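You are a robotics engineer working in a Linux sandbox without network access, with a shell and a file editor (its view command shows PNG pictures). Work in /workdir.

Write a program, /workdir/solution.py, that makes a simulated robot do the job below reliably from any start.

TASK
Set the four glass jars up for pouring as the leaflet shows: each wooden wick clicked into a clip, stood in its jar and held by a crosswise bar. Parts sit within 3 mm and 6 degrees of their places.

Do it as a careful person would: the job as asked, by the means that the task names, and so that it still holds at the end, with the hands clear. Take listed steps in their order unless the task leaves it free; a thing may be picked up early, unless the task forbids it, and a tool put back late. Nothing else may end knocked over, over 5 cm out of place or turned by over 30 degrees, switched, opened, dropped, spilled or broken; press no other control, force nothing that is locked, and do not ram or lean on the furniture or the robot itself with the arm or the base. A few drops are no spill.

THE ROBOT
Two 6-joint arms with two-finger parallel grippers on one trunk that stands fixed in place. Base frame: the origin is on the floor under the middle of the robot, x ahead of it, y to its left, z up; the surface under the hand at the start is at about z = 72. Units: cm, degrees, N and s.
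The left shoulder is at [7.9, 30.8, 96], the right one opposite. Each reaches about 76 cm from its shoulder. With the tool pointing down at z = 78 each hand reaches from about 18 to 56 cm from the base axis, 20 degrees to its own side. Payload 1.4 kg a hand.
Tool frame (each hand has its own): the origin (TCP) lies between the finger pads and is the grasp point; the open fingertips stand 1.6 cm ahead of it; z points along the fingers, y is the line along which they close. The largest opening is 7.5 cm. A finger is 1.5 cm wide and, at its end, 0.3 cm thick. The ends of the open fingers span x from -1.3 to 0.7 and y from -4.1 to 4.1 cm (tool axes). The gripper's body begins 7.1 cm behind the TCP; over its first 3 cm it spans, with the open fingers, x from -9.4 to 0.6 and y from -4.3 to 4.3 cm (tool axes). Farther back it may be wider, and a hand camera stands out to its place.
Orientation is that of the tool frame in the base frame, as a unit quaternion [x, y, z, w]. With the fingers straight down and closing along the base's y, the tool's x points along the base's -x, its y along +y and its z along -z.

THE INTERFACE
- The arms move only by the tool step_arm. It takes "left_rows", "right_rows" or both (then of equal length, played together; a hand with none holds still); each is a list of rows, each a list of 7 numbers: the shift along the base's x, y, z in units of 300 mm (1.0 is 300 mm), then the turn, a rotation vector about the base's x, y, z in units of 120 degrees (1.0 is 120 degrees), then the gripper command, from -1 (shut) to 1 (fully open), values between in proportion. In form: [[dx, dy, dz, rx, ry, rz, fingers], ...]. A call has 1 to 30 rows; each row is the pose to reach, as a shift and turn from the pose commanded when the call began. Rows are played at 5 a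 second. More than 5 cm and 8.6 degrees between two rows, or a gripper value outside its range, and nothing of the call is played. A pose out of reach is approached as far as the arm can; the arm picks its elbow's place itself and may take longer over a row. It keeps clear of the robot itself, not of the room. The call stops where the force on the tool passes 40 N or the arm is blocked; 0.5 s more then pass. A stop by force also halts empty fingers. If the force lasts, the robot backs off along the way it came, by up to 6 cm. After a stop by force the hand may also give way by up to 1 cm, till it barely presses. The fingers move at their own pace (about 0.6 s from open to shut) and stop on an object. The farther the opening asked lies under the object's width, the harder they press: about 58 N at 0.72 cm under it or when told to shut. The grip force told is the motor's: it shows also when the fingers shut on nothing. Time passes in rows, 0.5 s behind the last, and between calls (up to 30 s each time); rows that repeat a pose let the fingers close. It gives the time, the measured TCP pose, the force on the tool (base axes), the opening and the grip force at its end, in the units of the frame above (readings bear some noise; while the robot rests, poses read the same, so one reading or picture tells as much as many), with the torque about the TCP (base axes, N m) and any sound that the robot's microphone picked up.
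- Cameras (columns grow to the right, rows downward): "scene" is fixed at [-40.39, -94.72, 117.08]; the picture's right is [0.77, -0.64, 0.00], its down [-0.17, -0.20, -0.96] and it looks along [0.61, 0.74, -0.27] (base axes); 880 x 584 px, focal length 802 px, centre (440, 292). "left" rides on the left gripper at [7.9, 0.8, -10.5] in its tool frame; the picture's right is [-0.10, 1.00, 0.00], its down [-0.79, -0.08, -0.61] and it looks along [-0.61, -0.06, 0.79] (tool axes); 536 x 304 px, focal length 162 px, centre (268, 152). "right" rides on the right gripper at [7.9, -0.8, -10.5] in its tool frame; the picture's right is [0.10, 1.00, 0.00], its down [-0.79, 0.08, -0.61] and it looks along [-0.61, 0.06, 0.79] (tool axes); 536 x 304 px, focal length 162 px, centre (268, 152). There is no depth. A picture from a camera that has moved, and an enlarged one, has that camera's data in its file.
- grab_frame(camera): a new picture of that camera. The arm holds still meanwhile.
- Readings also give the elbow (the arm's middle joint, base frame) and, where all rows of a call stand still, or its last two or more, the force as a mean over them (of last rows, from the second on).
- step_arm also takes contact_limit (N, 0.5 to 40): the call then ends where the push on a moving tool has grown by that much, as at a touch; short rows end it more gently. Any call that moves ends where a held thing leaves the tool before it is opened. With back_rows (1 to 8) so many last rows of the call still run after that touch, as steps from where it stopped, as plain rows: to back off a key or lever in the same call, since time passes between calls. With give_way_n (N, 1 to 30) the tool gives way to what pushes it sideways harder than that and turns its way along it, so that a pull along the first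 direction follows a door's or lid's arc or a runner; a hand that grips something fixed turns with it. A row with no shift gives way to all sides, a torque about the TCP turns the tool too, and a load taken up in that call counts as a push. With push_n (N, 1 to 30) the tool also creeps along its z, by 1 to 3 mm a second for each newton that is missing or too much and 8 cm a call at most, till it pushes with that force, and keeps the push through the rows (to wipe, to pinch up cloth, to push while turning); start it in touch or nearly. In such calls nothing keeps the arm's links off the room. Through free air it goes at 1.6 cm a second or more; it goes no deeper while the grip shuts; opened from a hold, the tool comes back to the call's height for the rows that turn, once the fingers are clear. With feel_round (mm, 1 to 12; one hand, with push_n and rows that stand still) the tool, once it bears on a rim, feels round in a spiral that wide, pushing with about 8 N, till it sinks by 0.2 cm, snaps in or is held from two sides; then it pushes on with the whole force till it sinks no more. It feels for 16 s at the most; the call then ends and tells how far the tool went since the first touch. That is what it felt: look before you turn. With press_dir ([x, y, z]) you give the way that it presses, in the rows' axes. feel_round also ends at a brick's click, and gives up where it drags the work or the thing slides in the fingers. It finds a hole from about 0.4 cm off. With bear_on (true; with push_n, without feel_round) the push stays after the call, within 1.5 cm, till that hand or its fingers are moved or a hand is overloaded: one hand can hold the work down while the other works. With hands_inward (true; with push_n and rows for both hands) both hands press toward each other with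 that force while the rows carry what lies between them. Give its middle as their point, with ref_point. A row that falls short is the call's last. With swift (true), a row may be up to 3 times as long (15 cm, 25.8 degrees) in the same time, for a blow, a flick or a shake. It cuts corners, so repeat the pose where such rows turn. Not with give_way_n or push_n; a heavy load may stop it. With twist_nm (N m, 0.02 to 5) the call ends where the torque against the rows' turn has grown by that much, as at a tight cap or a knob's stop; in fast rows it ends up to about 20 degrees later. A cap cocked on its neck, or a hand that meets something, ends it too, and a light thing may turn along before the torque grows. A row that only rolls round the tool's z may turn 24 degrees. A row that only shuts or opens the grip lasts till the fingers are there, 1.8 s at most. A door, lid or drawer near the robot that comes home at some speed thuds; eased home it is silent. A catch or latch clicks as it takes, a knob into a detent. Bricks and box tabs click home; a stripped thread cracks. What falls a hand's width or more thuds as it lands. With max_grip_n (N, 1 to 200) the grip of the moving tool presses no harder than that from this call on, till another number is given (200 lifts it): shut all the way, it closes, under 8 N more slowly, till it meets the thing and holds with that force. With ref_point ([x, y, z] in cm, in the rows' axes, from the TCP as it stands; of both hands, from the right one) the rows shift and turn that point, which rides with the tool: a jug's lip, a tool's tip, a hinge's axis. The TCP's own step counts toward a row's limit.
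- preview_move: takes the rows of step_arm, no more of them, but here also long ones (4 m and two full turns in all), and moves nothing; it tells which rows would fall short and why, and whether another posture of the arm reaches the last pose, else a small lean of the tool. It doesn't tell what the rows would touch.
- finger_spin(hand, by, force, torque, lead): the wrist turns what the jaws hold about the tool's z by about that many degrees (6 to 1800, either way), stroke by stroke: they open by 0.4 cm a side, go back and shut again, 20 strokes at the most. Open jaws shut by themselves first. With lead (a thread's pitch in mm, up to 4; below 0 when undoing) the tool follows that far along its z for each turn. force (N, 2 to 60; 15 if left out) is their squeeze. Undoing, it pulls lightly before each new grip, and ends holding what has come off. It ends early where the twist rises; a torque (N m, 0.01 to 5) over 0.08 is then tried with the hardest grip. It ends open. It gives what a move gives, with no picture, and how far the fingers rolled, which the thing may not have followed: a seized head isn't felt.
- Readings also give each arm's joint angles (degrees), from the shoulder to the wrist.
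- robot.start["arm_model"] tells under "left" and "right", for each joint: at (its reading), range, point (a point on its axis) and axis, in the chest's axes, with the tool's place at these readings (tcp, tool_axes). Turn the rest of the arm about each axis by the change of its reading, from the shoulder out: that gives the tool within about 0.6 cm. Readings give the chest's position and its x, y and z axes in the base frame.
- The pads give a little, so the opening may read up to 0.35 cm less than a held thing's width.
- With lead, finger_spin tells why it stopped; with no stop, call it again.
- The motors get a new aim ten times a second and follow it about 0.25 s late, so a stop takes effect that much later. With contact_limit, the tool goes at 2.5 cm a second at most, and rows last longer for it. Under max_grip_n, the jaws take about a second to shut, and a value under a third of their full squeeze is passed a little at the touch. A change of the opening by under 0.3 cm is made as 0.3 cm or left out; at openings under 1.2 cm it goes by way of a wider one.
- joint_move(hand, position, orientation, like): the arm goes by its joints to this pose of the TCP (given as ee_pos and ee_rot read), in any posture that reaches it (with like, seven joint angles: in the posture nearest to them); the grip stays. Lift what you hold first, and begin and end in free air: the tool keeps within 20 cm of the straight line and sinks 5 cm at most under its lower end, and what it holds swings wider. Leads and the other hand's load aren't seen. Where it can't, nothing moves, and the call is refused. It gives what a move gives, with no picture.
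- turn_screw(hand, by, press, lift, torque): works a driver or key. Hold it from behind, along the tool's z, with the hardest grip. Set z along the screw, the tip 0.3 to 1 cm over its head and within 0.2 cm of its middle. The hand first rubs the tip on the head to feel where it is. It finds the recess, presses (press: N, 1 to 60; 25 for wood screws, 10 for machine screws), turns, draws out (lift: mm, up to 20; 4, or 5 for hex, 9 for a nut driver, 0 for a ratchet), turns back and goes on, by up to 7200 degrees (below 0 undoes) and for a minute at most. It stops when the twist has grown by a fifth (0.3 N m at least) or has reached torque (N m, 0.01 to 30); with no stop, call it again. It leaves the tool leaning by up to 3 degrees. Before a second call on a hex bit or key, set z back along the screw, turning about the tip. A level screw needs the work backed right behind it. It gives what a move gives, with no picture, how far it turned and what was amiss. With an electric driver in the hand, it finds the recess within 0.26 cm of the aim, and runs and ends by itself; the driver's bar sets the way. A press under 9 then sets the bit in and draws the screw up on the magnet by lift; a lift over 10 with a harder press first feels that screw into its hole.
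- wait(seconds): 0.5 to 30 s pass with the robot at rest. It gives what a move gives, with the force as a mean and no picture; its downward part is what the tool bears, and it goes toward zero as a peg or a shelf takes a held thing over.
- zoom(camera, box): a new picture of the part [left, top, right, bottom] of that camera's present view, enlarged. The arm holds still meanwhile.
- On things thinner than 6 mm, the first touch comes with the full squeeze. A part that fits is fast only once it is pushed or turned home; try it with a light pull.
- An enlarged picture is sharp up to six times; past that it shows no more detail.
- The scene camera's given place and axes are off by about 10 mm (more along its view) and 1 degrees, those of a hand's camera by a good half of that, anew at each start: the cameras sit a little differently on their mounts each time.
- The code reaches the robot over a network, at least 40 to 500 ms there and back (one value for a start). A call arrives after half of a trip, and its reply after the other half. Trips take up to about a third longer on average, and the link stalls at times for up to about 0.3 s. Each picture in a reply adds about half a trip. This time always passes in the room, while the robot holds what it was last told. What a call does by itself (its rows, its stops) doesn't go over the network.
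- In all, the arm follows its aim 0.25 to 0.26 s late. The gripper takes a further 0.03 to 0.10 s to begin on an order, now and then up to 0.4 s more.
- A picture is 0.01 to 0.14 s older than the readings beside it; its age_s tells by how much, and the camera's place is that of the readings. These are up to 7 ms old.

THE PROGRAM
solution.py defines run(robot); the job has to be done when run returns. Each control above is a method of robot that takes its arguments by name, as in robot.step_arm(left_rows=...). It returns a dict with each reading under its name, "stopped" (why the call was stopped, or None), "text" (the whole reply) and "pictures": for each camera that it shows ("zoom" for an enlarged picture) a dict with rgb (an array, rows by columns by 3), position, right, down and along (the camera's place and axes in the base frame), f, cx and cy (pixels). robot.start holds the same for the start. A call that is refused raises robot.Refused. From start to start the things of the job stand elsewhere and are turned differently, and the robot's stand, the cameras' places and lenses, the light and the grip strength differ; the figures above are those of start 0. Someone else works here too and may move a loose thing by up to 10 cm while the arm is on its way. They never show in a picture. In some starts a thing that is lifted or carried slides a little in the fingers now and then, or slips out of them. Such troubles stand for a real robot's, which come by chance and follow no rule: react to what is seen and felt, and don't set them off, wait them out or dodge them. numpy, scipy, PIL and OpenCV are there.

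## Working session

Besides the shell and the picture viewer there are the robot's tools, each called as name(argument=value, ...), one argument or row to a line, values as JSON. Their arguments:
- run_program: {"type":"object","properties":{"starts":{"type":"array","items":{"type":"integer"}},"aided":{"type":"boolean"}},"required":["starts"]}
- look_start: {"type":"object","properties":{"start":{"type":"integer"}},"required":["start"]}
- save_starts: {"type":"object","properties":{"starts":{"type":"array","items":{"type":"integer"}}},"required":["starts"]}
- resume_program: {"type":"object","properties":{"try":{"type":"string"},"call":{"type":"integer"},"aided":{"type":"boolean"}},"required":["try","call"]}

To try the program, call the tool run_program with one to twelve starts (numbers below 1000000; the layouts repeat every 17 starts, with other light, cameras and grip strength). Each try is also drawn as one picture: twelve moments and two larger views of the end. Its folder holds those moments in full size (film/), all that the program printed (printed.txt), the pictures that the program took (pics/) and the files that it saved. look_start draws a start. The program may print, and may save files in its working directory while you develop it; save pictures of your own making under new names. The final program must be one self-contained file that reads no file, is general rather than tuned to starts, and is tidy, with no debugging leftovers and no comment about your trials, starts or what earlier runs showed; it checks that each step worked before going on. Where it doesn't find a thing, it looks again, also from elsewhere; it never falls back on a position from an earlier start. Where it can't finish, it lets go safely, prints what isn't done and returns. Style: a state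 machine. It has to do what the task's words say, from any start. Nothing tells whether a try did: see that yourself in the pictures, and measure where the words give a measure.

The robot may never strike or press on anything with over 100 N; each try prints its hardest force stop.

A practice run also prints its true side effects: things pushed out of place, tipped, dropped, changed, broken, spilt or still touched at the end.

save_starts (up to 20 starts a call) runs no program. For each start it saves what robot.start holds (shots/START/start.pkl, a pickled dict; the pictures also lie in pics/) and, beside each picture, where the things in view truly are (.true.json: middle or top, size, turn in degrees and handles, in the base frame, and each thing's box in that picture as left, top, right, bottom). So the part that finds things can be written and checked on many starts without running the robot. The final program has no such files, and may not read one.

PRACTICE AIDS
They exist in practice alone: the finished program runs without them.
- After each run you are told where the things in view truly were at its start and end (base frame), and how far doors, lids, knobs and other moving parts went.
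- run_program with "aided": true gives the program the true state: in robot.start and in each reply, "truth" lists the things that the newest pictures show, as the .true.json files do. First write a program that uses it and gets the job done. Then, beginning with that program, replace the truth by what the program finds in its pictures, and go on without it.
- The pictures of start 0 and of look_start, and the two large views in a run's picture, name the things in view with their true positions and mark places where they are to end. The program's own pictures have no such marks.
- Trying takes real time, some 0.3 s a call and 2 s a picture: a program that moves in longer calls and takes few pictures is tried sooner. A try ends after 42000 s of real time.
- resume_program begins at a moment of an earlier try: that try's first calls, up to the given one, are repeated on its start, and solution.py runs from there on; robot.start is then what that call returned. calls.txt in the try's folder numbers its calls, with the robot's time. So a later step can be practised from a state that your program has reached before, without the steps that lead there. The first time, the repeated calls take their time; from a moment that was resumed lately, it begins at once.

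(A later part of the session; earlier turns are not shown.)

```bash
cd /workdir && cat src/geo.py src/arm.py src/view.py src/hand.py
```

```text
import math
from collections import Counter
from contextlib import suppress
from dataclasses import dataclass, field, replace

import cv2
import numpy as np
from scipy import linalg, ndimage
from scipy.spatial import ConvexHull
from scipy.spatial.transform import Rotation

X, Y, Z = np.eye(3)


def unit(v):
    v = np.asarray(v, float)
    return v / max(np.linalg.norm(v), 1e-12)


def rot(vector):
    """Rotation matrix of a rotation vector (radians)."""
    return cv2.Rodrigues(np.asarray(vector, float))[0]


def rot_vector(matrix):
    return Rotation.from_matrix(matrix).as_rotvec()


def turn(axis, degrees):
    return rot(np.asarray(axis, float) * math.radians(degrees))


def pose(rotation=None, place=(0, 0, 0)):
    result = np.eye(4)
    if rotation is not None:
        result[:3, :3] = rotation
    result[:3, 3] = place
    return result


def shift(x, y, z):
    return pose(None, (x, y, z))


def inverse(t):
    return pose(t[:3, :3].T, -t[:3, :3].T @ t[:3, 3])


def apply(t, points):
    return np.asarray(points, float) @ t[:3, :3].T + t[:3, 3]


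def gap(a, b):
    """Shift (cm) and turn (radians) from pose a to pose b, in the outer axes."""
    return np.r_[b[:3, 3] - a[:3, 3], rot_vector(b[:3, :3] @ a[:3, :3].T)]


def moved(t, step):
    return pose(rot(step[3:]) @ t[:3, :3], t[:3, 3] + step[:3])


def raised(t, height):
    return shift(0, 0, height) @ t


def tilt(t):
    """How far a pose's z axis leans from the vertical, in degrees."""
    return math.degrees(math.acos(np.clip(t[2, 2], -1, 1)))


def upright(x, y, z, yaw):
    return pose(turn(Z, yaw), (x, y, z))


def apart(a, b):
    """The level distance between two poses."""
    return float(np.linalg.norm(a[:2, 3] - b[:2, 3]))


def heading(t):
    return math.degrees(math.atan2(t[1, 0], t[0, 0]))


def between(a, b):
    """The pose on the floor that lies midway between two points and heads from the first to the second."""
    return upright(*(a + b)[:2] / 2, 0, math.degrees(math.atan2(b[1] - a[1], b[0] - a[0])))


def wrap(angle, period=360.0):
    return (angle + period / 2) % period - period / 2


DOWN = np.diag([-1.0, 1.0, -1.0])


def tool_axes(yaw=0.0, lean=0.0):
    """Fingers down, leaning outward by lean about their closing line, then turned by yaw."""
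    return turn(Z, yaw) @ turn(Y, -lean) @ DOWN


class Chain:
    """Kinematics of one arm, in the base frame; angles in radians."""
    USED = [0, 1, 3, 4, 5, 6]
    REST = np.radians([0, 45, 80, 50, 90, 0])

    def __init__(self, start, side):
        model = start["arm_model"][side]
        chest = pose(np.array(start["chest axes"], float).T, start["chest position"])
        self.home = np.radians(model["at"])[self.USED]
        self.limits = np.radians(model["range"])[self.USED]
        self.points = apply(chest, np.array(model["point"])[self.USED])
        self.axes = np.array([unit(chest[:3, :3] @ model["axis"][i]) for i in self.USED])
        axes = Rotation.from_matrix(np.array(model["tool_axes"]).T).as_matrix()
        self.tool = chest @ pose(axes, model["tcp"])
        self.tool[:3, :3] = Rotation.from_matrix(self.tool[:3, :3]).as_matrix()

    def state(self, q):
        """Tool pose, Jacobian and the joints' places at the angles q."""
        r, p = np.eye(3), np.zeros(3)
        axes, points = np.empty((6, 3)), np.empty((6, 3))
        for i in range(6):
            axes[i], points[i] = r @ self.axes[i], r @ self.points[i] + p
            r = r @ rot(self.axes[i] * (q[i] - self.home[i]))
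            p = points[i] - r @ self.points[i]
        tool = pose(r, p) @ self.tool
        return tool, np.vstack([np.cross(axes, tool[:3, 3] - points).T, axes.T]), points

    def forward(self, q):
        return self.state(q)[0]

    def solve(self, goal, q):
        """Joint angles near q for the goal pose, and what is left over (cm)."""
        q = np.array(q, float)
        weight = np.array([1, 1, 1, 20, 20, 20.0])
        for _ in range(40):
            tool, jacobian, _ = self.state(q)
            error = gap(tool, goal) * weight
            left = np.linalg.norm(error)
            if left < 1e-4:
                break
            j = jacobian * weight[:, None]
            step = np.linalg.solve(j.T @ j + np.eye(6) * min(left, 4.0), j.T @ error)
            step *= min(1.0, 0.4 / max(np.abs(step).max(), 1e-9))
            q = np.clip(q + step, self.limits[:, 0], self.limits[:, 1])
            if np.abs(step).max() < 1e-5:
                break
        return q, left


class Trouble(Exception):
    """A step did not come out as it should."""


class Slip(Trouble):
    """The held thing has left the fingers."""


class Astray(Trouble):
    """The jig or the mat is not seen where it was."""

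    def __init__(self, base):
        super().__init__(f"the {base.kind.name} is not seen where it was")
        self.base = base


class Arm:
    """One arm. Its soft joints stick, so every move is led by the joints' friction."""
    LEADS = np.radians([[0.38, 0.8, 0.8, 0.5, 0.8, 0.75], [-0.36, -1.9, -0.75, -0.95, -0.7, -0.76]])
    STIFFNESS = np.array([80.0, 80.0, 80.0, 40.0, 10.0, 10.0])
    LEAST = np.radians([0.03, 0.05, 0.05, 0.05, 0.05, 0.1])
    BACK = math.radians(0.6)
    ROW = np.repeat([30, math.radians(120)], 3)
    FULL = 7.5

    def __init__(self, robot, side):
        self.robot, self.side = robot, side
        self.chain = Chain(robot.start, side)
        self.leads, self.wrist_lead = self.LEADS.copy(), math.radians(-1.1)
        self.offset, self.twist = np.zeros(3), np.zeros(3)
        self.read(robot.start)
        self.aim_q, self.adrift = self.q.copy(), False
        self.opening, self.heard = self.FULL, ""

    def read(self, reply):
        side = self.side
        seen = pose(Rotation.from_quat(reply[side + "_ee_rot"]).as_matrix(), reply[side + "_ee_pos"])
        q = np.radians(reply[side + "_joint angles"])[Chain.USED]
        tool, jacobian, _ = self.chain.state(q)
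        weight = np.array([1 / 0.012] * 3 + [1 / 0.0008] * 3)
        a = np.vstack([jacobian * weight[:, None], np.eye(6) / 0.0006])
        self.q = q + np.linalg.lstsq(a, np.r_[gap(tool, seen) * weight, np.zeros(6)], rcond=None)[0]
        self.width = reply[side + "_width"]
        self.force = np.array(reply[side + "_contact_force"], float)  #D

    def fix(self, q):
        """How far the true pose of the tool lies from the one that the angles q tell."""
        return np.r_[self.offset, self.chain.state(q)[1][3:, 3:] @ self.twist]

    def place_at(self, q):
        return moved(self.chain.forward(q), self.fix(q))

    @property
    def place(self):
        return self.place_at(self.q)

    @property
    def told(self):
        """The pose of the tool by the motors alone."""
        return self.chain.forward(self.q)

    def mend(self, place):
        """The tool is now known to stand at this pose."""
        tool, jacobian, _ = self.chain.state(self.q)
        step = gap(tool, place)
        self.offset, self.twist = step[:3], np.linalg.solve(jacobian[3:, 3:], step[3:])

    def solve(self, goal, q=None):
        if q is None:
            q = self.chain.solve(goal, Chain.REST)[0]
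        return self.chain.solve(moved(goal, -self.fix(q)), q)

    def halve(self, first, last):
        """Joint angles from first to last, in steps that are short enough for a row."""
        step = gap(self.chain.forward(first), self.chain.forward(last))
        if np.linalg.norm(step[:3]) < 4.7 and np.linalg.norm(step[3:]) < 0.14:
            return [last]
        return self.halve(first, (first + last) / 2) + self.halve((first + last) / 2, last)

    def rejoin(self):
        """After a move that fell short the robot's aim is not known: name one where the arm stands."""
        self.aim_q = self.q + self.lead(0)
        aim, like = self.chain.forward(self.aim_q), np.zeros(7)
        like[Chain.USED] = np.degrees(self.q)
        with suppress(self.robot.Refused):
            self.read(self.robot.joint_move(hand=self.side, position=aim[:3, 3].tolist(), like=like.tolist(),
                                            orientation=Rotation.from_matrix(aim[:3, :3]).as_quat().tolist()))
            self.adrift = False

    def play(self, aims, opening=None, **options):
        """Play a list of joint aims, one a row."""
        if self.adrift:
            self.rejoin()
        self.opening = self.opening if opening is None else opening
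        grip = np.clip(2 * self.opening / self.FULL - 1, -1, 1)
        steps = [q for ends in zip([self.aim_q] + aims, aims) for q in self.halve(*ends)]
        for first in range(0, len(steps), 30):
            origin, batch = self.chain.forward(self.aim_q), steps[first:first + 30]
            rows = [[*gap(origin, self.chain.forward(q)) / self.ROW, grip] for q in batch]
            reply = self.robot.step_arm(**{self.side + "_rows": np.array(rows).tolist()}, **options)
            self.read(reply)
            self.heard += str(reply.get("heard") or "")
            self.aim_q = self.q.copy() if reply["stopped"] else batch[-1]
            if reply["stopped"]:
                trouble = Slip if "left the tool" in reply["stopped"] else Trouble
                raise trouble(f"the {self.side} arm {reply['stopped']}")
            if "out of reach" in reply["text"]:
                self.adrift = True
                raise Trouble(f"the {self.side} arm fell short of its aim")

    def line(self, goals, speed):
        """Joint angles, one set a row, along straight lines through the goals."""
        path, first = [], self.q
        for goal in goals:
            last = self.solve(goal, self.solve(goal)[0])[0]
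            start = self.place_at(first)
            way = goal[:3, 3] - start[:3, 3]
            length = max(np.linalg.norm(way), np.abs(last - first).max() * 22)
            count = max(2, math.ceil(length / speed * 6.5))
            for s in np.arange(1, count + 1) / count:
                s = 0.5 * s + 0.5 * s * s * (3 - 2 * s)
                q = first + (last - first) * s
                path.append(self.solve(pose(self.place_at(q)[:3, :3], start[:3, 3] + way * s), q)[0])
            first = last
        return path

    def lead(self, push):
        """How far the aims must lie off the joints to move them that way; 0 leaves a joint slack."""
        return self.leads.mean(0) + push * (self.leads[0] - self.leads[1]) / 2

    def learn(self, push, miss):
        for row, way in zip(self.leads, (1, -1)):
            row -= np.clip(miss, -0.008, 0.008) * np.where(push == way, 0.45, 0.1 * np.abs(push))
        self.leads = np.clip(self.leads, self.LEADS - 0.025, self.LEADS + 0.025)

    def follow(self, path, opening=None, free=True):
        """Lead the sticking joints along a path and leave them slack at its end; learn from free moves."""
        path = np.array([self.q] + list(path))
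        push, aims, mark = np.zeros(6), [], path[0].copy()
        for i in range(1, len(path)):
            ahead = path[min(i + 1, len(path) - 1)] - mark
            going = np.abs(ahead) > self.LEAST
            push = np.where(going, np.sign(ahead), push)
            mark = np.where(going, path[i], mark)
            if i == 1:
                aims.append(path[0] + self.lead(0.8 * push))
            aims.append(path[i] + self.lead(push))
        self.play(aims + [aims[-1], path[-1] + self.lead(0)], opening)
        note('  miss', np.degrees(self.q - path[-1]), push, gap(self.place_at(path[-1]), self.place)[:3], self.force)  #D
        if free:
            self.learn(push, self.q - path[-1])

    def go(self, *goals, speed=6.0, **options):
        self.follow(self.line(goals, speed), **options)

    def motions(self, point):
        """How a point that rides with the tool moves with each joint."""
        tool, jacobian, _ = self.chain.state(self.q)
        return jacobian[:3] + np.cross(jacobian[3:].T, tool[:3, :3] @ point).T

    def miss(self, point, target, landing):
        """How far a point of the tool lies beside the target: now, or once the shoulder has lowered it."""
        way = apply(self.place, point) - target
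        arc = self.motions(point)[:, 1]
        return (way - arc * way[2] / arc[2] * landing)[:2]

    def trim(self, point, target, within, landing):
        """Bring a point of the tool over the target by the base joint and the wrist, which move finest.

        The wrist jumps as it breaks loose, so it always backs off first and comes in from the same side.
        """
        base, wrist = np.eye(6)[[0, 3]]
        extra = 0.0
        for _ in range(4):
            motions, error = self.motions(point), self.miss(point, target, landing)
            if np.linalg.norm(error) < within:
                return
            flat = (motions[:2] - np.outer(motions[:2, 1], motions[2]) / motions[2, 1] * landing)[:, [0, 3]]
            steps = -np.linalg.solve(flat, error)
            swing, bend = steps * (np.abs(steps) * np.linalg.norm(flat, axis=0) > 0.6 * within)
            start, goal, way = self.q, self.q + swing * base + bend * wrist, np.sign(swing) * base
            extra *= extra * swing > 0
            back = start + self.lead(0.8 * way)
            if bend and bend > -self.BACK:
                back += wrist * (bend + self.BACK + self.lead(1.5)[3] - self.lead(0)[3])
            aim = goal + self.lead(way) + extra * base + bool(bend) * wrist * (self.wrist_lead - self.lead(0))
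            self.play([back, back, aim, aim, goal + self.lead(0)])
            self.wrist_lead -= bool(bend) * 0.5 * np.clip(self.q[3] - goal[3], -0.007, 0.007)
            extra += np.sign(swing) * math.radians(0.08) * (abs(self.q[0] - start[0]) < 0.3 * abs(swing))
            note('  trim', error, np.degrees([swing, bend]), np.degrees(self.q - start), np.degrees(self.wrist_lead))  #D

    def land(self, point, height, force=2.0):
        """Lower a point of the tool to a height by the shoulder alone, and on with a light force."""
        sink, shoulder = -self.motions(point)[2, 1], np.eye(6)[1]
        angle = max(apply(self.place, point)[2] - height, 0.0) / sink + sink / 100 / self.STIFFNESS[1] * force
        aims = [self.q + self.lead(shoulder) + shoulder * part for part in np.linspace(0, angle, 3 + int(angle / 0.006))]
        self.play(aims + aims[-1:])

    def bear(self, q, point, forces):
        """Press a point of the tool down, with one force a row. Only the shoulder is led; the rest stick."""
        each = -self.motions(point)[2] / 100 / self.STIFFNESS
        self.play([q + each * force + self.lead(np.eye(6)[1]) for force in forces])

    def relax(self):
        self.play([self.q + self.lead(0)] * 2)

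    def grip(self, opening, rows=4, **options):
        self.play([self.aim_q] * rows, opening, **options)


class View:
    """A picture with its camera, whose axes are right, down and along."""

    def __init__(self, picture, eye=None):
        self.rgb = np.asarray(picture["rgb"])
        axes = np.array([picture["right"], picture["down"], picture["along"]], float).T
        self.told = pose(Rotation.from_matrix(axes).as_matrix(), picture["position"])
        self.eye = self.told if eye is None else eye
        self.f, self.centre = picture["f"], np.array([picture["cx"], picture["cy"]], float) - 0.5
        self.size = np.array(self.rgb.shape[1::-1])
        self.tone = np.log(self.rgb.astype(np.float32) + 24)
        self.hidden = np.zeros(self.rgb.shape[:2], np.uint8)
        self.blurs = {}

    def project(self, points):
        local = (np.asarray(points, float) - self.eye[:3, 3]) @ self.eye[:3, :3]
        return local[..., :2] / np.maximum(local[..., 2:], 1e-3) * self.f + self.centre

    def rays(self, pixels):
        flat = (np.asarray(pixels, float) - self.centre) / self.f
        return np.concatenate([flat, np.ones(flat.shape[:-1] + (1,))], -1) @ self.eye[:3, :3].T

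    def on_level(self, pixels, height):
        rays = self.rays(pixels)
        return self.eye[:3, 3] + rays * (height - self.eye[2, 3]) / np.minimum(rays[..., 2:], -1e-3)

    def scale(self, point):
        """Pixels per centimetre at a point."""
        return self.f / np.maximum((np.asarray(point) - self.eye[:3, 3]) @ self.eye[:3, 2], 1.0)

    def shows(self, pixels, margin=3):
        inside = np.all((pixels >= margin) & (pixels <= self.size - 1 - margin), -1)
        at = np.clip(pixels, 0, self.size - 1).round().astype(int)
        return inside & (self.hidden[at[..., 1], at[..., 0]] == 0)

    def hide(self, corners, margin=0.1):
        """Leave out what a convex body covers."""
        corners = corners[(corners - self.eye[:3, 3]) @ self.eye[:3, 2] > 0.5]
        if len(corners) > 2:
            hull = cv2.convexHull(np.clip(self.project(corners), -9999, 9999).round().astype(np.int32))
            cv2.fillConvexPoly(self.hidden, hull, 1)
            cv2.polylines(self.hidden, [hull], True, 1, 1 + 2 * round(margin * float(self.scale(corners.mean(0)))))

    def soft(self, blur):
        if blur not in self.blurs:
            self.blurs[blur] = cv2.GaussianBlur(self.tone, (0, 0), blur)
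        return self.blurs[blur]

    def warmth(self, pixels):
        """How much redder than blue the picture is at these pixels."""
        return sample(self.soft(0.8), pixels) @ (1, 0, -1)


def sample(image, pixels):
    """The image's values at an array of pixels."""
    flat = np.asarray(pixels, np.float32).reshape(-1, 2)
    count = len(flat)
    flat = np.concatenate([flat, np.zeros((-count % 512, 2), np.float32)]).reshape(-1, 512, 2)
    values = cv2.remap(image, flat, None, cv2.INTER_LINEAR, borderMode=cv2.BORDER_REPLICATE)
    return values.reshape((-1,) + image.shape[2:])[:count].reshape(np.shape(pixels)[:-1] + image.shape[2:])


class Hand(Arm):
    """An arm with its camera, and the thing that it holds (load) by a grasp, at a pose in the tool frame (held)."""
    WRIST = (-4.3, 0.0, -24.0)

    def __init__(self, robot, side):
        super().__init__(robot, side)
        self.wide = View(robot.start["pictures"][side])
        self.mount = inverse(self.place) @ self.wide.eye
        self.shoulder = np.r_[self.chain.points[0, :2], self.chain.points[1, 2]]
        self.load, self.grasp, self.held = None, None, None

    def look(self, points=None, margin=1.0, hide=()):
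        """A picture, enlarged so that it just holds the points, without the gripper and the bodies to hide."""
        eye = self.place @ self.mount
        if points is None:
            picture = self.robot.grab_frame(camera=self.side)["pictures"][self.side]
        else:
            self.wide.eye, size = eye, self.wide.size
            pixels = self.wide.project(points).reshape(-1, 2)
            pad = margin * float(self.wide.scale(np.reshape(points, (-1, 3)).mean(0)))
            low, high = np.clip(pixels.min(0) - pad, 0, size), np.clip(pixels.max(0) + pad, 0, size)
            half = size / 2 * np.clip(np.max((high - low) / size), 1 / 6, 1)
            middle = np.clip((low + high) / 2, half, size - half)
            box = np.r_[middle - half, middle + half].tolist()
            picture = self.robot.zoom(camera=self.side, box=box)["pictures"]["zoom"]
        view = View(picture, eye)
        if hide is not None:
            for corners in [apply(self.place, block) for block in gripper_blocks(self.width)] + list(hide):
                view.hide(corners)
        return view

    def calibrate(self):
        """Find how the camera sits on the hand from the outlines of the open fingers."""
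        pivot = pose(None, self.mount[:3, 3])
        shape, spread = Fingers(self.width, pivot[:3, 3]), (0.7,) * 6
        views = [self.look(apply(self.place @ pivot, shape.points), 1.0, None)]
        views += [self.look(apply(self.place, (-0.5, side * self.width / 2, 0.0)), 3.2, None) for side in (-1, 1)]
        for view in views:
            view.eye = self.mount
        fits = [track(views[:1], shape, pivot, spread, (12,), shift(x, y, 0) @ pivot)
                for x in np.arange(-1, 1.1, 0.5) for y in np.arange(-1.5, 1.6, 0.5)]
        fits = sorted(fits, key=lambda fit: -fit.score)[:4]
        fit = best([track(views[:1], shape, pivot, spread, (8, 4, 2), fit.place) for fit in fits])
        fit = track(views, shape, pivot, spread, (4, 2, 2), fit.place)
        note('calibrate', self.side, fit.score, deg(gap(pivot, fit.place)))  #D
        if fit.score > 0.5:
            self.mount = pivot @ inverse(fit.place) @ self.mount
        return fit.score > 0.5

    def level(self, seen, height):
        """A thing seen at this pose stands upright at this height: mend the hand's pose. Gives the thing's."""
        before = self.place
        after = pose(rot(np.cross(seen[:3, 2], Z)) @ before[:3, :3], before[:3, 3])
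        thing = after @ inverse(before) @ seen
        self.mend(raised(after, height - thing[2, 3]))
        return upright(*thing[:2, 3], height, heading(thing))

    def squared(self):
        """The held pose without what flat pads rule out: it can only slide and turn in their plane."""
        square = inverse(self.grasp.tool)
        return moved(square, gap(square, self.held) * (1, 0, 1, 0, 1, 0))

    def correct(self, way):
        """The load lies so far from where it was thought to lie."""
        self.held = inverse(self.place) @ pose(None, way) @ self.carried

    def ground(self, height):
        """The load rests at this height, so it lies that much nearer or farther along the line of sight."""
        foot, eye = self.carried[:3, 3], (self.place @ self.mount)[:3, 3]
        self.correct((eye - foot) * (height - foot[2]) / (eye[2] - foot[2]))

    @property
    def carried(self):
        """The pose of the load."""
        return self.place @ self.held

    @property
    def hold(self):
        """The grasp as it has come out."""
        return replace(self.grasp, tool=inverse(self.held))

    def bringing(self, place):
        """The pose of the tool that puts the load at this pose."""
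        return place @ inverse(self.held)

    def bearing(self, place):
        return math.degrees(math.atan2(*(place[:2, 3] - self.shoulder[:2])[::-1]))

    def aside(self, place):
        """How far a pose of the tool is turned from the way that the arm points."""
        return abs(wrap(heading(place) + 180 - self.bearing(place)))

    def stretch(self, place):
        """How far the wrist lies from the shoulder at a pose of the tool."""
        return float(np.linalg.norm(apply(place, self.WRIST) - self.shoulder))

    def strain(self, place):
        """How awkward a pose of the tool is for the arm; infinite if it is out of reach."""
        if self.stretch(place) > 54:
            return math.inf
        q, left = self.chain.solve(place, Chain.REST)
        room = np.degrees(np.minimum(q - self.chain.limits[:, 0], self.chain.limits[:, 1] - q))
        if left > 0.05 or room.min() < 5 or room[2] < 28:
            return math.inf
        return float(np.sum((np.maximum(np.array([25, 25, 64, 25, 25, 25]) - room, 0) / 18) ** 2))
```

```bash
cd /workdir && cat src/models.py src/shape.py
```

```text
TABLE = 72.0
MAT, TRAY = 0.8, 0.4


class Jar(Shape):
    """A glass from some height up. Only its outline, its mouth and the near half of its floor show well."""
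    RADIUS, HEIGHT, FLOOR, BED, HEEL = 2.8, 6.8, 0.45, 0.52, 0.33

    def __init__(self, low=0.0):
        super().__init__(0.3, 0.14, (0, 0, self.HEIGHT))
        for z, radius in ((self.HEIGHT, self.RADIUS), (self.HEIGHT, 2.5), (self.FLOOR, 2.5)):
            self.add(*circle(0, 0, z, radius, 48))
        self.add(*circle(0, 0, self.HEEL, self.RADIUS - self.HEEL, 48))
        self.low = low
        self.corners = np.vstack([circle(0, 0, z, 2.9, 12)[0] for z in (0, self.HEIGHT)])

    def outline(self, eye):
        over, under = np.sign(eye[2] - self.HEIGHT), np.sign(-eye[2])
        points, outward = self.points.copy(), np.cross(self.tangents, Z)
        facing = np.sum((eye - points) * outward, 1)
        seen = facing * np.repeat([-over, over > 0, -under, -under], 48) > -1.5
        heel = outward[-48:] * abs(eye[2]) - np.outer(np.abs(facing[-48:]), Z)
        points[-48:] += self.HEEL * heel / np.linalg.norm(heel, axis=1, keepdims=True)
        seen &= points[:, 2] >= self.low
        parts = [(points[seen], self.tangents[seen])]
        toward = math.atan2(eye[1], eye[0])
        aside = math.acos(min(1.0, self.RADIUS / max(np.hypot(*eye[:2]), 1e-6)))
        for angle in (toward - aside, toward + aside) if aside > 0.3 else ():
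            x, y = self.RADIUS * math.cos(angle), self.RADIUS * math.sin(angle)
            parts.append(segment((x, y, self.low + 0.3), (x, y, 6.6), 0.35))
        return np.vstack([p[0] for p in parts]), np.vstack([p[1] for p in parts])


class Jig(Shape):
    """The board, x along its row of pockets, with jars in the filled ones."""
    POCKETS = 8.2 * np.array([-1.5, -0.5, 0.5, 1.5])
    TOP, FLOOR = 2.8, 1.03
    JAR = Jar(TOP - FLOOR)

    def __init__(self, filled=()):
        super().__init__(0.8, 0.25, (0, 0, self.TOP))
        self.filled = filled
        self.loop(rectangle(-17.2, 17.2, -5, 5, self.TOP))
        self.loop(rectangle(-17.2, 17.2, -5, 5, 0.3))
        self.block(cuboid(-17.2, 17.2, -5, 5, 0.3, 2.7))
        for k, x in enumerate(self.POCKETS):
            self.add(*circle(x, 0, 2.7, 2.84, 40))
            if k in filled:
                self.block(np.vstack([circle(x, 0, z, 2.8, 12)[0] for z in (self.TOP, self.FLOOR + Jar.HEIGHT)]))

    def outline(self, eye):
        parts = [super().outline(eye)]
        for k, x in enumerate(self.POCKETS):
            if k in self.filled:
                points, tangents = self.JAR.outline(eye - (x, 0, self.FLOOR))
                points, seen = points + (x, 0, self.FLOOR), np.arange(len(points)) % 2 == 0
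            else:
                points, tangents = circle(x, 0, self.FLOOR + 0.07, 2.78, 30)
                mouth = points + (eye - points) * (self.TOP - self.FLOOR) / (eye[2] - self.FLOOR)
                seen = np.hypot(mouth[:, 0] - x, mouth[:, 1]) < 2.74
            parts.append((points[seen], tangents[seen]))
        return np.vstack([p[0] for p in parts]), np.vstack([p[1] for p in parts])


class Kit(Shape):
    """The mat with the wick rack on its far edge; the origin lies under the rack's middle."""
    SLOTS = np.array([8.1, 2.7, -2.7, -8.1])
    NEAR, FAR, SIDE, TOP = -19.55, 1.5, 11.14, 3.25
    MIDDLE = (-11.5, 0.0, 0.0)

    def __init__(self):
        super().__init__(0.7, 0.25, (0, 0, MAT))
        for z in (MAT, self.TOP):
            self.loop(rectangle(-1.62, 1.62, -10.82, 10.82, z))
        self.block(cuboid(-1.62, 1.62, -10.82, 10.82, MAT, self.TOP))
        for y in (-10.82, -5.4, 0, 5.4, 10.82):
            self.edge((-1.62, y, MAT), (-1.62, y, self.TOP), 0.5)
            if abs(y) < 6:
                self.edge((-1.62, y, self.TOP), (1.62, y, self.TOP), 0.5)
        for z in (0.1, 0.7):
            self.loop(rectangle(self.NEAR, self.FAR, -self.SIDE, self.SIDE, z))
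        self.block(cuboid(self.NEAR, self.FAR, -self.SIDE, self.SIDE, 0.1, 0.7))


class Wick(Shape):
    """The wooden strip from some height up; it stands upright with its width along x."""
    LENGTH, HALF, THIN = 9.5, 0.65, 0.06

    def __init__(self, low=0.0):
        super().__init__(0.2, 0.05, (0, 0, (low + self.LENGTH) / 2))
        corners = rectangle(-self.HALF, self.HALF, -self.THIN, self.THIN, low)
        for x, y, z in corners:
            self.edge((x, y, z), (x, y, self.LENGTH), 0.25)
        self.loop(rectangle(-self.HALF, self.HALF, -self.THIN, self.THIN, self.LENGTH), 0.12)
        if not low:
            self.loop(corners, 0.12)
        self.block(cuboid(-self.HALF, self.HALF, -self.THIN, self.THIN, low, self.LENGTH))


class Clip(Shape):
    """A plate with two fins that flare at the top; the slit runs along x."""
    BASE, REST = 0.1, 0.2

    def __init__(self):
        super().__init__(0.15, 0.06, (0, 0, 0.3))
        self.loop(rectangle(-1.1, 1.1, -0.9, 0.9, self.BASE), 0.1)
        self.block(cuboid(-1.1, 1.1, -0.9, 0.9, 0, self.BASE))
        section = [(0.064, 0), (0.064, 0.626), (0.29, 1.225), (0.427, 1.217), (0.192, 0.796), (0.192, 0)]
        for side in (-1, 1):
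            ends = [np.array([(x, side * y, self.BASE + z) for y, z in section]) for x in (-0.758, 0.758)]
            self.block(np.vstack([end[[0, 1, 4, 5]] for end in ends]))
            self.block(np.vstack([end[1:5] for end in ends]))
            for a, b in zip(*ends):
                self.edge(a, b)
            for end in ends:
                self.loop(end)


class Stalk(Clip):
    """A wick that is clicked into its clip."""
    HEIGHT = Clip.BASE + Wick.LENGTH

    def __init__(self):
        super().__init__()
        wick = Wick(0.7)
        self.add(wick.points + self.BASE * Z, wick.tangents)
        self.block(cuboid(-Wick.HALF, Wick.HALF, -Wick.THIN, Wick.THIN, self.BASE, self.HEIGHT))


class Bar(Shape):
    """A slab with a slot, on two feet; its length runs along x."""
    SLAB, TOP = 0.7, 1.6

    def __init__(self):
        super().__init__(0.25, 0.1, (0, 0, self.TOP))
        self.loop(rectangle(-3.8, 3.8, -1.1, 1.1, self.TOP))
        self.loop(rectangle(-0.783, 0.783, -0.129, 0.129, self.TOP), 0.13)
        self.loop(rectangle(-1.12, 1.12, -0.5, 0.5, self.SLAB))
        self.block(cuboid(-3.8, 3.8, -1.1, 1.1, self.SLAB, self.TOP))
        foot = [(3.8, self.TOP), (3.8, 0), (2.99, 0), (2.72, 0.35), (2.72, self.SLAB)]
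        for y in (-1.1, 1.1):
            self.edge((-2.72, y, self.SLAB), (2.72, y, self.SLAB))
        for side in (-1, 1):
            faces = [np.array([(side * x, y, z) for x, z in foot]) for y in (-1.1, 1.1)]
            self.block(np.vstack(faces))
            for face in faces:
                for a, b in zip(face, face[1:]):
                    self.edge(a, b)
            for i in (1, 2):
                self.edge(faces[0][i], faces[1][i])


class Threaded(Stalk):
    """A clipped wick under the bar that holds it."""

    def __init__(self):
        super().__init__()
        rim = Jar.HEIGHT - Jar.BED
        self.block(cuboid(-3.8, 3.8, -1.1, 1.1, rim, rim + Bar.TOP - Bar.SLAB))


class Fingers(Shape):
    """The fingers' outlines as their own camera sees them, in the tool frame less an origin."""

    def __init__(self, width, origin):
        super().__init__(0.12)
        outer = [(0.65, 0.22, 1.46), (0.65, 0.29, 1.16), (0.65, 0.70, -1.19), (0.65, 2.44, -5.34)]
        inner = [(-0.57, 0, 1.46), (-1.33, 0, 0.66), (-1.73, 0, 0.16), (-2.42, 0, -0.84), (-4.0, 0, -3.34)]
        tip = [(0.65, 0.03, 1.59), (0.65, 0.15, 1.59)]
        for side in (-1, 1):
            for line, step in ((outer, None), (inner, None), (tip, 0.02)):
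                points = np.array([(x, side * (y + width / 2), z) for x, y, z in line]) - origin
                    self.edge(a, b, step)


def gripper_blocks(width):
    """The convex parts of a gripper, in its tool frame."""
    sections = [(1.62, -0.6, 0.25), (0.66, -1.4, 0.42), (-1.19, -2.7, 0.75), (-5.34, -5.4, 2.5), (-7.1, -6.6, 3.0)]
    blocks = [cuboid(-9.4, 0.65, -4.8, 4.8, -10.5, -7.0)]
    for side in (-1, 1):
        rings = [rectangle(x, 0.66, side * width / 2, side * (width / 2 + thick), z) for z, x, thick in sections]
        blocks += [np.vstack(pair) for pair in zip(rings, rings[1:])]
    return blocks


def hand_points(width):
    """Points all over a gripper, its camera and its wrist, in the tool frame."""
    points = []
    for z in (1.5, 0.6, -0.5, -1.6, -2.8, -4.2, -5.6):
        far, thick = np.interp(-z, [-1.62, 1.19, 5.34], [-0.6, -2.7, -5.4]), np.interp(-z, [-1.62, 1.19, 5.34], [0.25, 0.75, 2.5])
        points += [(x, side * (width / 2 + thick), z) for x in np.linspace(far, 0.65, 3) for side in (-1, 1)]
    points += [(x, y, z) for x in np.linspace(-9.4, 0.6, 5) for y in (-4.8, -2.4, 0, 2.4, 4.8) for z in (-7.1, -10.1)]
    points += [(x, y, -11.5) for x in (3, 5) for y in (-1.5, 1.5)]
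    points += [(x, y, z) for x in (6.4, 8.2, 10) for y in (-2.6, 0, 2.6) for z in (-9.3, -13.3)]
    return np.vstack([points] + [circle(0, 0, z, 4, 8)[0] for z in (-14, -19)])


@dataclass(eq=False)
class Grasp:
    """One way to hold a thing. A makeshift one only serves to set a fallen thing up again."""
    tool: np.ndarray            # the tool's pose in the thing's frame
    width: float
    opening: float
    cost: float = 0.0
    release: np.ndarray = None  # makeshift only: the thing's pose over the ground as it is let go


def pinch(yaw, lean, height, pad):
    """The tool's pose that has a point of a thing's axis between the fingers, pad ahead of the TCP."""
    axes = tool_axes(yaw, lean)
    return pose(axes, height * Z - pad * axes[:, 2])


def from_above(yaws, height, pad, width, opening, cost=0.0):
    return [Grasp(pinch(yaw, lean, height, pad), width, opening, cost + ((lean - 18) / 20) ** 2)
            for yaw in yaws for lean in (3, 12, 20, 28, 35, -6, -15)]


def bar_rolls():
    """Grasps that roll a bar most of the way from its side to its feet, or from its back to its side."""
    for side in (-1, 1):
        on_side = pose(turn(X, 90 * side), (0, side * 1.15, 1.1))
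        on_back = pose(turn(X, 180), (0, 0, Bar.TOP))
        for yaw in (0, 180):
            for lean in (0, 15, 28):
                yield Grasp(inverse(on_side) @ pinch(yaw, lean, 1.85, 0.9), 0.9, 2.6, lean / 30,
                            pose(turn(X, 30 * side), (0, 0, 0.55)))
                yield Grasp(inverse(on_back) @ pinch(yaw, lean, 1.1, 1.1), 2.2, 3.7, lean / 30,
                            pose(turn(X, 118 * side), (0, 0, 1.75)))


def jar_rolls():
    """Grasps across a lying jar that turn it onto its base, or so far that it rocks onto it."""
    for yaw, way in ((90, 1), (270, -1)):
        for lean, left, hold in ((42, 0, 4.4), (42, 12, 4.4), (30, 20, 4.4), (15, 24, 4.6), (1, 28, 5.5)):
            tool = inverse(pose(turn(X, 90), hold * Y)) @ pinch(yaw, way * lean, 0, 0.3)
            yield Grasp(tool, 5.6, 7.3, (left / 18) ** 2, pose(turn(X, left), 2.4 * math.sin(math.radians(left)) * Z))


@dataclass(eq=False)
class Kind:
    """How one sort of thing is seen and handled. Lengths in cm, in the thing's own frame."""
    name: str
    shape: Shape
    bulk: tuple                 # half length, half width, rounding and height
    spread: tuple               # how far a pose that was seen before may be off
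    step: float = 360           # how finely its turn is searched
    turns: tuple = (0, 180)     # turns about its z that leave it the same
    grasps: list = ()
    force: float = 200.0
    hover: float = 0.0          # how far over the grip the fingers are clear of it
    lift: float = 2.5           # how far it is raised over what it stood on
    seat: float = 0.0           # height of its place over a pocket's floor
    entry: float = 0.0          # how far over that place it first meets something
    slants: list = field(default_factory=list)  # poses over the ground when it leans on an edge
    falls: list = field(default_factory=list)   # poses over the ground when it has fallen over

    @property
    def approach(self):
        """From how far over its place at a pocket it is lowered."""
        return self.entry + self.lift - 1


JAR = Kind("jar", Jar(), (0, 0, 2.8, 6.8), (1, 1, 0.7, 2.5, 2.5, 0.01), 15, range(0, 360, 20),
           grasps=[*from_above(range(0, 360, 20), 4.6, 0, 5.6, 7.3), *jar_rolls()], force=30, hover=5.4, lift=3.6, entry=1.7,
           slants=[pose(turn(turn(Z, yaw) @ X, 20), Z / 2) for yaw in (0, 60, 120)],
           falls=[pose(turn(X, 88), (0, 3.4, 3.0))])
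WICK = Kind("wick", Wick(), (0.65, 0, 0.5, 9.5), (0.3, 0.3, 0.2, 2, 2, 3), 10,
            grasps=from_above((0, 180), 8.9, 0, 0.1, 2.4), hover=3.8)
CLIP = Kind("clip", Clip(), (1.1, 0.9, 0, 1.3), (1, 1, 0.4, 5, 5, 5), 15,
            grasps=from_above((0, 180), 1.3, 0.9, 0.8, 2.6) + from_above((90, 270), 1.3, 0.9, 1.5, 3.2),
            force=20, hover=3.0, slants=[pose(turn(axis, 25)) for axis in (X, Y)])
STALK = Kind("clipped wick", Stalk(), (0.65, 0.3, 0.5, 9.6), (1, 1, 0.3, 2, 2, 4), 15,
             grasps=from_above((0, 180), 9.0, 0, 0.1, 2.4), hover=3.8, seat=Jar.BED, entry=Jar.HEIGHT - 0.5,
             slants=[pose(turn(unit(axis), 20), 0.3 * Z) for axis in (X, Y, X + Y, X - Y)])
BAR = Kind("bar", Bar(), (3.8, 1.1, 0, 1.6), (1, 1, 0.5, 5, 5, 4), 6,
           grasps=[*from_above((0, 180), 1.25, 0.9, 2.2, 3.7), *from_above((0, 180), 1.7, 0.9, 2.2, 3.4, 1.0), *bar_rolls()],
           force=30, hover=4.6, seat=Jar.HEIGHT - Bar.SLAB, entry=3.45,
           slants=[pose(turn(X, 22))], falls=[pose(turn(X, 90), (0, 0.8, 1.1)), pose(turn(X, 180), (0, 0, Bar.TOP))])
JIG = Kind("jig", Jig(), (17.2, 5, 0, Jig.TOP), (2, 2, 1.5, 3, 3, 3))
KIT = Kind("mat", Kit(), (1.62, 10.82, 0, Kit.TOP), (2, 2, 1.5, 3, 3, 3))


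class Shape:
    """Points along the edges of a thing, and the convex blocks that hide them."""

    def __init__(self, step, cell=0.1, middle=(0, 0, 0)):
        self.step, self.cell, self.middle = step, cell, np.array(middle, float)
        self.blocks, self.corners = [], np.zeros((0, 3))
        self.points, self.tangents = np.zeros((0, 3)), np.zeros((0, 3))

    def add(self, points, tangents):
        self.points = np.vstack([self.points, points])
        self.tangents = np.vstack([self.tangents, np.broadcast_to(tangents, np.shape(points))])

    def edge(self, a, b, step=None):
        self.add(*segment(a, b, step or self.step))

    def loop(self, corners, step=None):
        for a, b in zip(corners, np.roll(corners, -1, 0)):
            self.edge(a, b, step)

    def block(self, corners):
        self.blocks.append(np.unique(ConvexHull(corners).equations.round(6), axis=0))
        self.corners = np.vstack([self.corners, corners])

    def clear(self, points, eye):
        """Which points no block hides from the eye."""
        seen = np.ones(len(points), bool)
        way = eye - points
        way /= np.linalg.norm(way, axis=1, keepdims=True)
        for planes in self.blocks:
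            depth = points @ planes[:, :3].T + planes[:, 3] + 0.004
            slope = way @ planes[:, :3].T
            slope = np.where(np.abs(slope) < 1e-9, 1e-9, slope)
            cross = -depth / slope
            enter = np.where(slope < 0, cross, 0).max(1)
            seen &= np.maximum(enter, 0) >= np.where(slope > 0, cross, 1e9).min(1)
        return seen

    def outline(self, eye):
        seen = self.clear(self.points, eye)
        return self.points[seen], self.tangents[seen]


def segment(a, b, step):
    a, b = np.asarray(a, float), np.asarray(b, float)
    count = max(1, round(np.linalg.norm(b - a) / step))
    return a + np.outer((np.arange(count) + 0.5) / count, b - a), np.tile(unit(b - a), (count, 1))


def circle(x, y, z, radius, count):
    angles = (np.arange(count) + 0.5) * 2 * np.pi / count
    c, s = np.cos(angles), np.sin(angles)
    return np.c_[x + radius * c, y + radius * s, np.full(count, z)], np.c_[-s, c, 0 * c]


def rectangle(x0, x1, y0, y1, z):
    return np.array([(x0, y0, z), (x1, y0, z), (x1, y1, z), (x0, y1, z)], float)


def cuboid(x0, x1, y0, y1, z0, z1):
    return np.vstack([rectangle(x0, x1, y0, y1, z0), rectangle(x0, x1, y0, y1, z1)])


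def traces(view, shape, place):
    """The edge points that a view shows of a thing: own points, pixels and normals."""
    points, tangents = shape.outline(apply(inverse(place), view.eye[:3, 3]))
    world = apply(place, points)
    pixels = view.project(world)
    along = view.project(apply(place, points + 0.01 * tangents)) - pixels
    length = np.linalg.norm(along, axis=1)
    keep = view.shows(pixels) & (length > 0.002 * view.scale(world))
    along = along[keep] / length[keep, None]
    return points[keep], pixels[keep], np.c_[-along[:, 1], along[:, 0]]


def edges_near(view, pixels, normals, reach, blur):
    """For each pixel the steps in colour along its normal: offsets and strengths."""
    offsets = np.arange(-math.ceil(reach) - 2, math.ceil(reach) + 2.5, 0.5)
    along = np.c_[normals[:, 1], -normals[:, 0]]
    spots = pixels[:, None] + offsets[None, :, None] * normals[:, None]
    profile = sum(sample(view.soft(blur), spots + k * along[:, None]) for k in (-2, -1, 0, 1, 2)) / 5
    slope = np.linalg.norm(profile[:, 2:] - profile[:, :-2], axis=2) * view.shows(spots[:, 1:-1], 1)
    left, middle, right = slope[:, :-2], slope[:, 1:-1], slope[:, 2:]
    peak = (middle > left) & (middle >= right) & (left > 0) & (right > 0)
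    fine = 0.25 * (left - right) / np.minimum(left - 2 * middle + right, -1e-9)
    strength = np.where(peak, middle * blur, 0)
    order = np.argsort(-strength, 1)[:, :4]
    return np.take_along_axis(offsets[2:-2] + fine * peak, order, 1), np.take_along_axis(strength, order, 1)


@dataclass
class Fit:
    """A thing's pose as fitted to pictures, and the share of its edges that were seen there."""
    place: np.ndarray
    score: float = 0.0
    count = 0  #D


def stiffness(spread, place, pivot):
    """The weights that hold a pose to within spread (3 in cm, 3 in degrees), which is told in the pivot's frame."""
    change = np.eye(6)
    change[:3, 3:] = np.cross(np.eye(3), pivot[:3, 3] - place[:3, 3]).T
    change = np.kron(np.eye(2), pivot[:3, :3].T) @ change
    change /= (np.asarray(spread, float) * np.r_[1, 1, 1, np.radians([1, 1, 1])])[:, None]
    return change.T @ change


def track(views, shape, guess, spread, reaches=(8, 4, 2), start=None, pivot=None):
    """Fit a shape's edges to the views. spread: how far guess may be off."""
    prior = stiffness(spread, guess, guess if pivot is None else pivot)
    place = guess if start is None else start
    for reach in reaches:
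        found = []
        for view in views:
            points, pixels, normals = traces(view, shape, place)
            if len(points):
                offsets, strengths = edges_near(view, pixels, normals, reach, 0.8 if reach < 6 else 1.2)
                found.append((view, points, pixels, normals, offsets, strengths / (strengths + 0.03)))
        if sum(len(f[1]) for f in found) < 8:
            return Fit(place)
        for width in np.geomspace(reach * 0.6, max(reach * 0.25, 0.6), 5):
            matrix, vector, votes = prior.copy(), prior @ gap(place, guess), []
            for view, points, pixels, normals, offsets, strengths in found:
                world = apply(place, points)
                misses = offsets - np.sum((view.project(world) - pixels) * normals, 1)[:, None]
                weights = strengths ** 2 * np.exp(-0.5 * (misses / width) ** 2)
                nearest = weights.argmax(1)[:, None]
                miss, weight = (np.take_along_axis(a, nearest, 1)[:, 0] for a in (misses, weights))
                local = (world - view.eye[:3, 3]) @ view.eye[:3, :3]
                pull = np.c_[normals, -np.sum(normals * local[:, :2], 1) / local[:, 2]] * view.f / local[:, 2:]
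                pull = pull @ view.eye[:3, :3].T
                rows = np.c_[pull, np.cross(world - place[:3, 3], pull)]
                trust = weight / (1.5 + width) ** 2
                matrix += rows.T @ (rows * trust[:, None])
                vector += rows.T @ (trust * miss)
                votes.append(np.max(strengths * np.exp(-0.5 * (misses / 0.9) ** 2), 1))
            place = moved(place, np.linalg.solve(matrix, vector))
    votes, normals = np.concatenate(votes), np.vstack([f[3] for f in found])
    seen, every = normals.T @ (normals * votes[:, None]), normals.T @ normals
    least = linalg.eigh(seen + 2 * votes.mean() * np.eye(2), every + 2 * np.eye(2))[0][0]
    fit = Fit(place, (votes.mean() + least) / 2 * min(1.0, len(votes) / (0.2 * len(shape.points))))
    fit.count, fit.scatter = len(votes), np.linalg.inv(matrix)  #D
    return fit


def balance(directions):
    """Weights that add up to one and give the edges of either way an equal say."""
    spread = directions.T @ directions + 0.02 * len(directions) * np.eye(2) + 1e-9
    weights = np.sum(directions @ np.linalg.inv(spread) * directions, 1)
    return weights / max(weights.sum(), 1e-9)


def edge_field(view, xs, ys, height, cell):
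    """The directions (as doubled angles) of the picture's edges on a level grid."""
    grid = np.stack(np.broadcast_arrays(xs[None, :], ys[:, None], height), -1)
    pixels = view.project(grid)
    blur = float(np.clip(round(0.5 * cell * float(view.scale(grid.mean((0, 1)))), 1), 0.6, 4))
    flat = sample(view.soft(blur), pixels)
    gx, gy = (cv2.Sobel(flat, cv2.CV_32F, *order) / 8 for order in ((1, 0), (0, 1)))
    power = np.sum(gx * gx + gy * gy, 2)
    ways = np.dstack([np.sum(gx * gx - gy * gy, 2), np.sum(2 * gx * gy, 2)]) / (power + 0.04 ** 2)[..., None]
    return cv2.GaussianBlur((ways * view.shows(pixels, 2)[..., None]).astype(np.float32), (0, 0), 0.7)


def sweep(view, shape, guess, half, yaws, cell, count):
    """Places within half of guess, turned by yaws, where the picture's edges match the shape's.

    The shape is cut into level slices, and each is matched on its own plane.
    """
    eye, middle = view.eye[:3, 3], apply(guess, shape.middle)
    places = [pose(turn(Z, yaw) @ guess[:3, :3], guess[:3, 3]) for yaw in yaws]
    outlines = [shape.outline(apply(inverse(place), eye)) for place in places]
    points = np.vstack([apply(place, outline[0]) for place, outline in zip(places, outlines)])
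    tangents = np.vstack([outline[1] @ place[:3, :3].T for place, outline in zip(places, outlines)])
    owners = np.repeat(np.arange(len(places)), [len(outline[0]) for outline in outlines])
    weights = np.concatenate([balance(tangents[owners == k, :2]) for k in range(len(places))])
    weights = 0.8 * weights + 0.2 / np.bincount(owners)[owners]
    span = np.ceil(np.broadcast_to(half, 2) / cell).astype(int)
    thickness = 2.5 * max(eye[2] - middle[2], 5) / span.max()
    slices = ((points[:, 2].max() - points[:, 2]) / thickness).astype(int)
    scores = np.zeros((len(places), 2 * span[1] + 1, 2 * span[0] + 1), np.float32)
    for part in (slices == index for index in np.unique(slices)):
        height = points[part, 2].mean()
        a, b = (eye[:2] + e[:, :2] * (height - eye[2]) / np.minimum(e[:, 2:], -2)
                for e in (points[part] - eye, points[part] + 0.01 * tangents[part] - eye))
        angles = 2 * np.arctan2(*(b - a).T[::-1])
        cells = np.round((a - middle[:2]) / cell).astype(int)
        low, high = cells.min(0), cells.max(0)
        kernels = np.zeros((len(places), *(high - low + 1)[::-1], 2), np.float32)
        np.add.at(kernels, (owners[part], *(cells - low).T[::-1]), -np.c_[np.cos(angles), np.sin(angles)] * weights[part, None])
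        xs, ys = (middle[i] + cell * np.arange(low[i] - span[i], high[i] + span[i] + 1) for i in (0, 1))
        edges = edge_field(view, xs, ys, height, cell)
        scores += np.array([cv2.matchTemplate(edges, kernel, cv2.TM_CCORR) for kernel in kernels])
    peaks = np.argwhere(scores == ndimage.maximum_filter(scores, (3, 5, 5)))
    peaks = peaks[np.argsort(-scores[tuple(peaks.T)])[:count]]
    return [Fit(shift((i - span[0]) * cell, (j - span[1]) * cell, 0) @ places[k], scores[k, j, i]) for k, j, i in peaks]


def candidates(view, shape, guess, spread, half, yaws=(0,), count=4, cell=None):
    """Fits of a shape within half of guess."""
    scale = float(view.scale(apply(guess, shape.middle)))
    cell = cell or max(shape.cell, 1.2 / scale)
    reach = float(np.clip(2.5 * cell * scale, 5, 12))
    return [track([view], shape, rough.place, spread, (reach, 0.5 * reach + 1, 3, 2))
            for rough in sweep(view, shape, guess, half, yaws, cell, count)]


def best(fits):
    return max(fits, key=lambda fit: fit.score)


def polish(view, shape, fit, guess, spread):
    """A middling fit may have caught the wrong edges: try again from nearer, from farther and from beside it."""
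    if not 0.3 < fit.score < 0.7:
        return fit
    middle = apply(fit.place, shape.middle)
    axes = turn(Z, math.degrees(gap(guess, fit.place)[5])) @ guess[:3, :3]
    place, ray = pose(axes, middle - axes @ shape.middle), middle - view.eye[:3, 3]
    steps = [ray * share for share in (-0.06, -0.03, 0.03, 0.06)]
    steps += [axes @ way * length for way, length in ((X, -0.5), (X, 0.5), (X, -0.2), (X, 0.2), (Y, -0.25), (Y, 0.25))]
    other = best([track([view], shape, pose(None, step) @ place, spread, (7, 4, 2)) for step in steps])
    return other if other.score > fit.score + 0.03 else fit


def locate(view, shape, guess, spread, half=0.0, yaws=(0,), count=4):
    """The best fit of a shape at guess or within half of it."""
    fits = [track([view], shape, guess, spread, (10, 6, 3, 2))]
    fits += candidates(view, shape, guess, spread, half, yaws, count) if half else []
    return polish(view, shape, best(fits), guess, spread)
```

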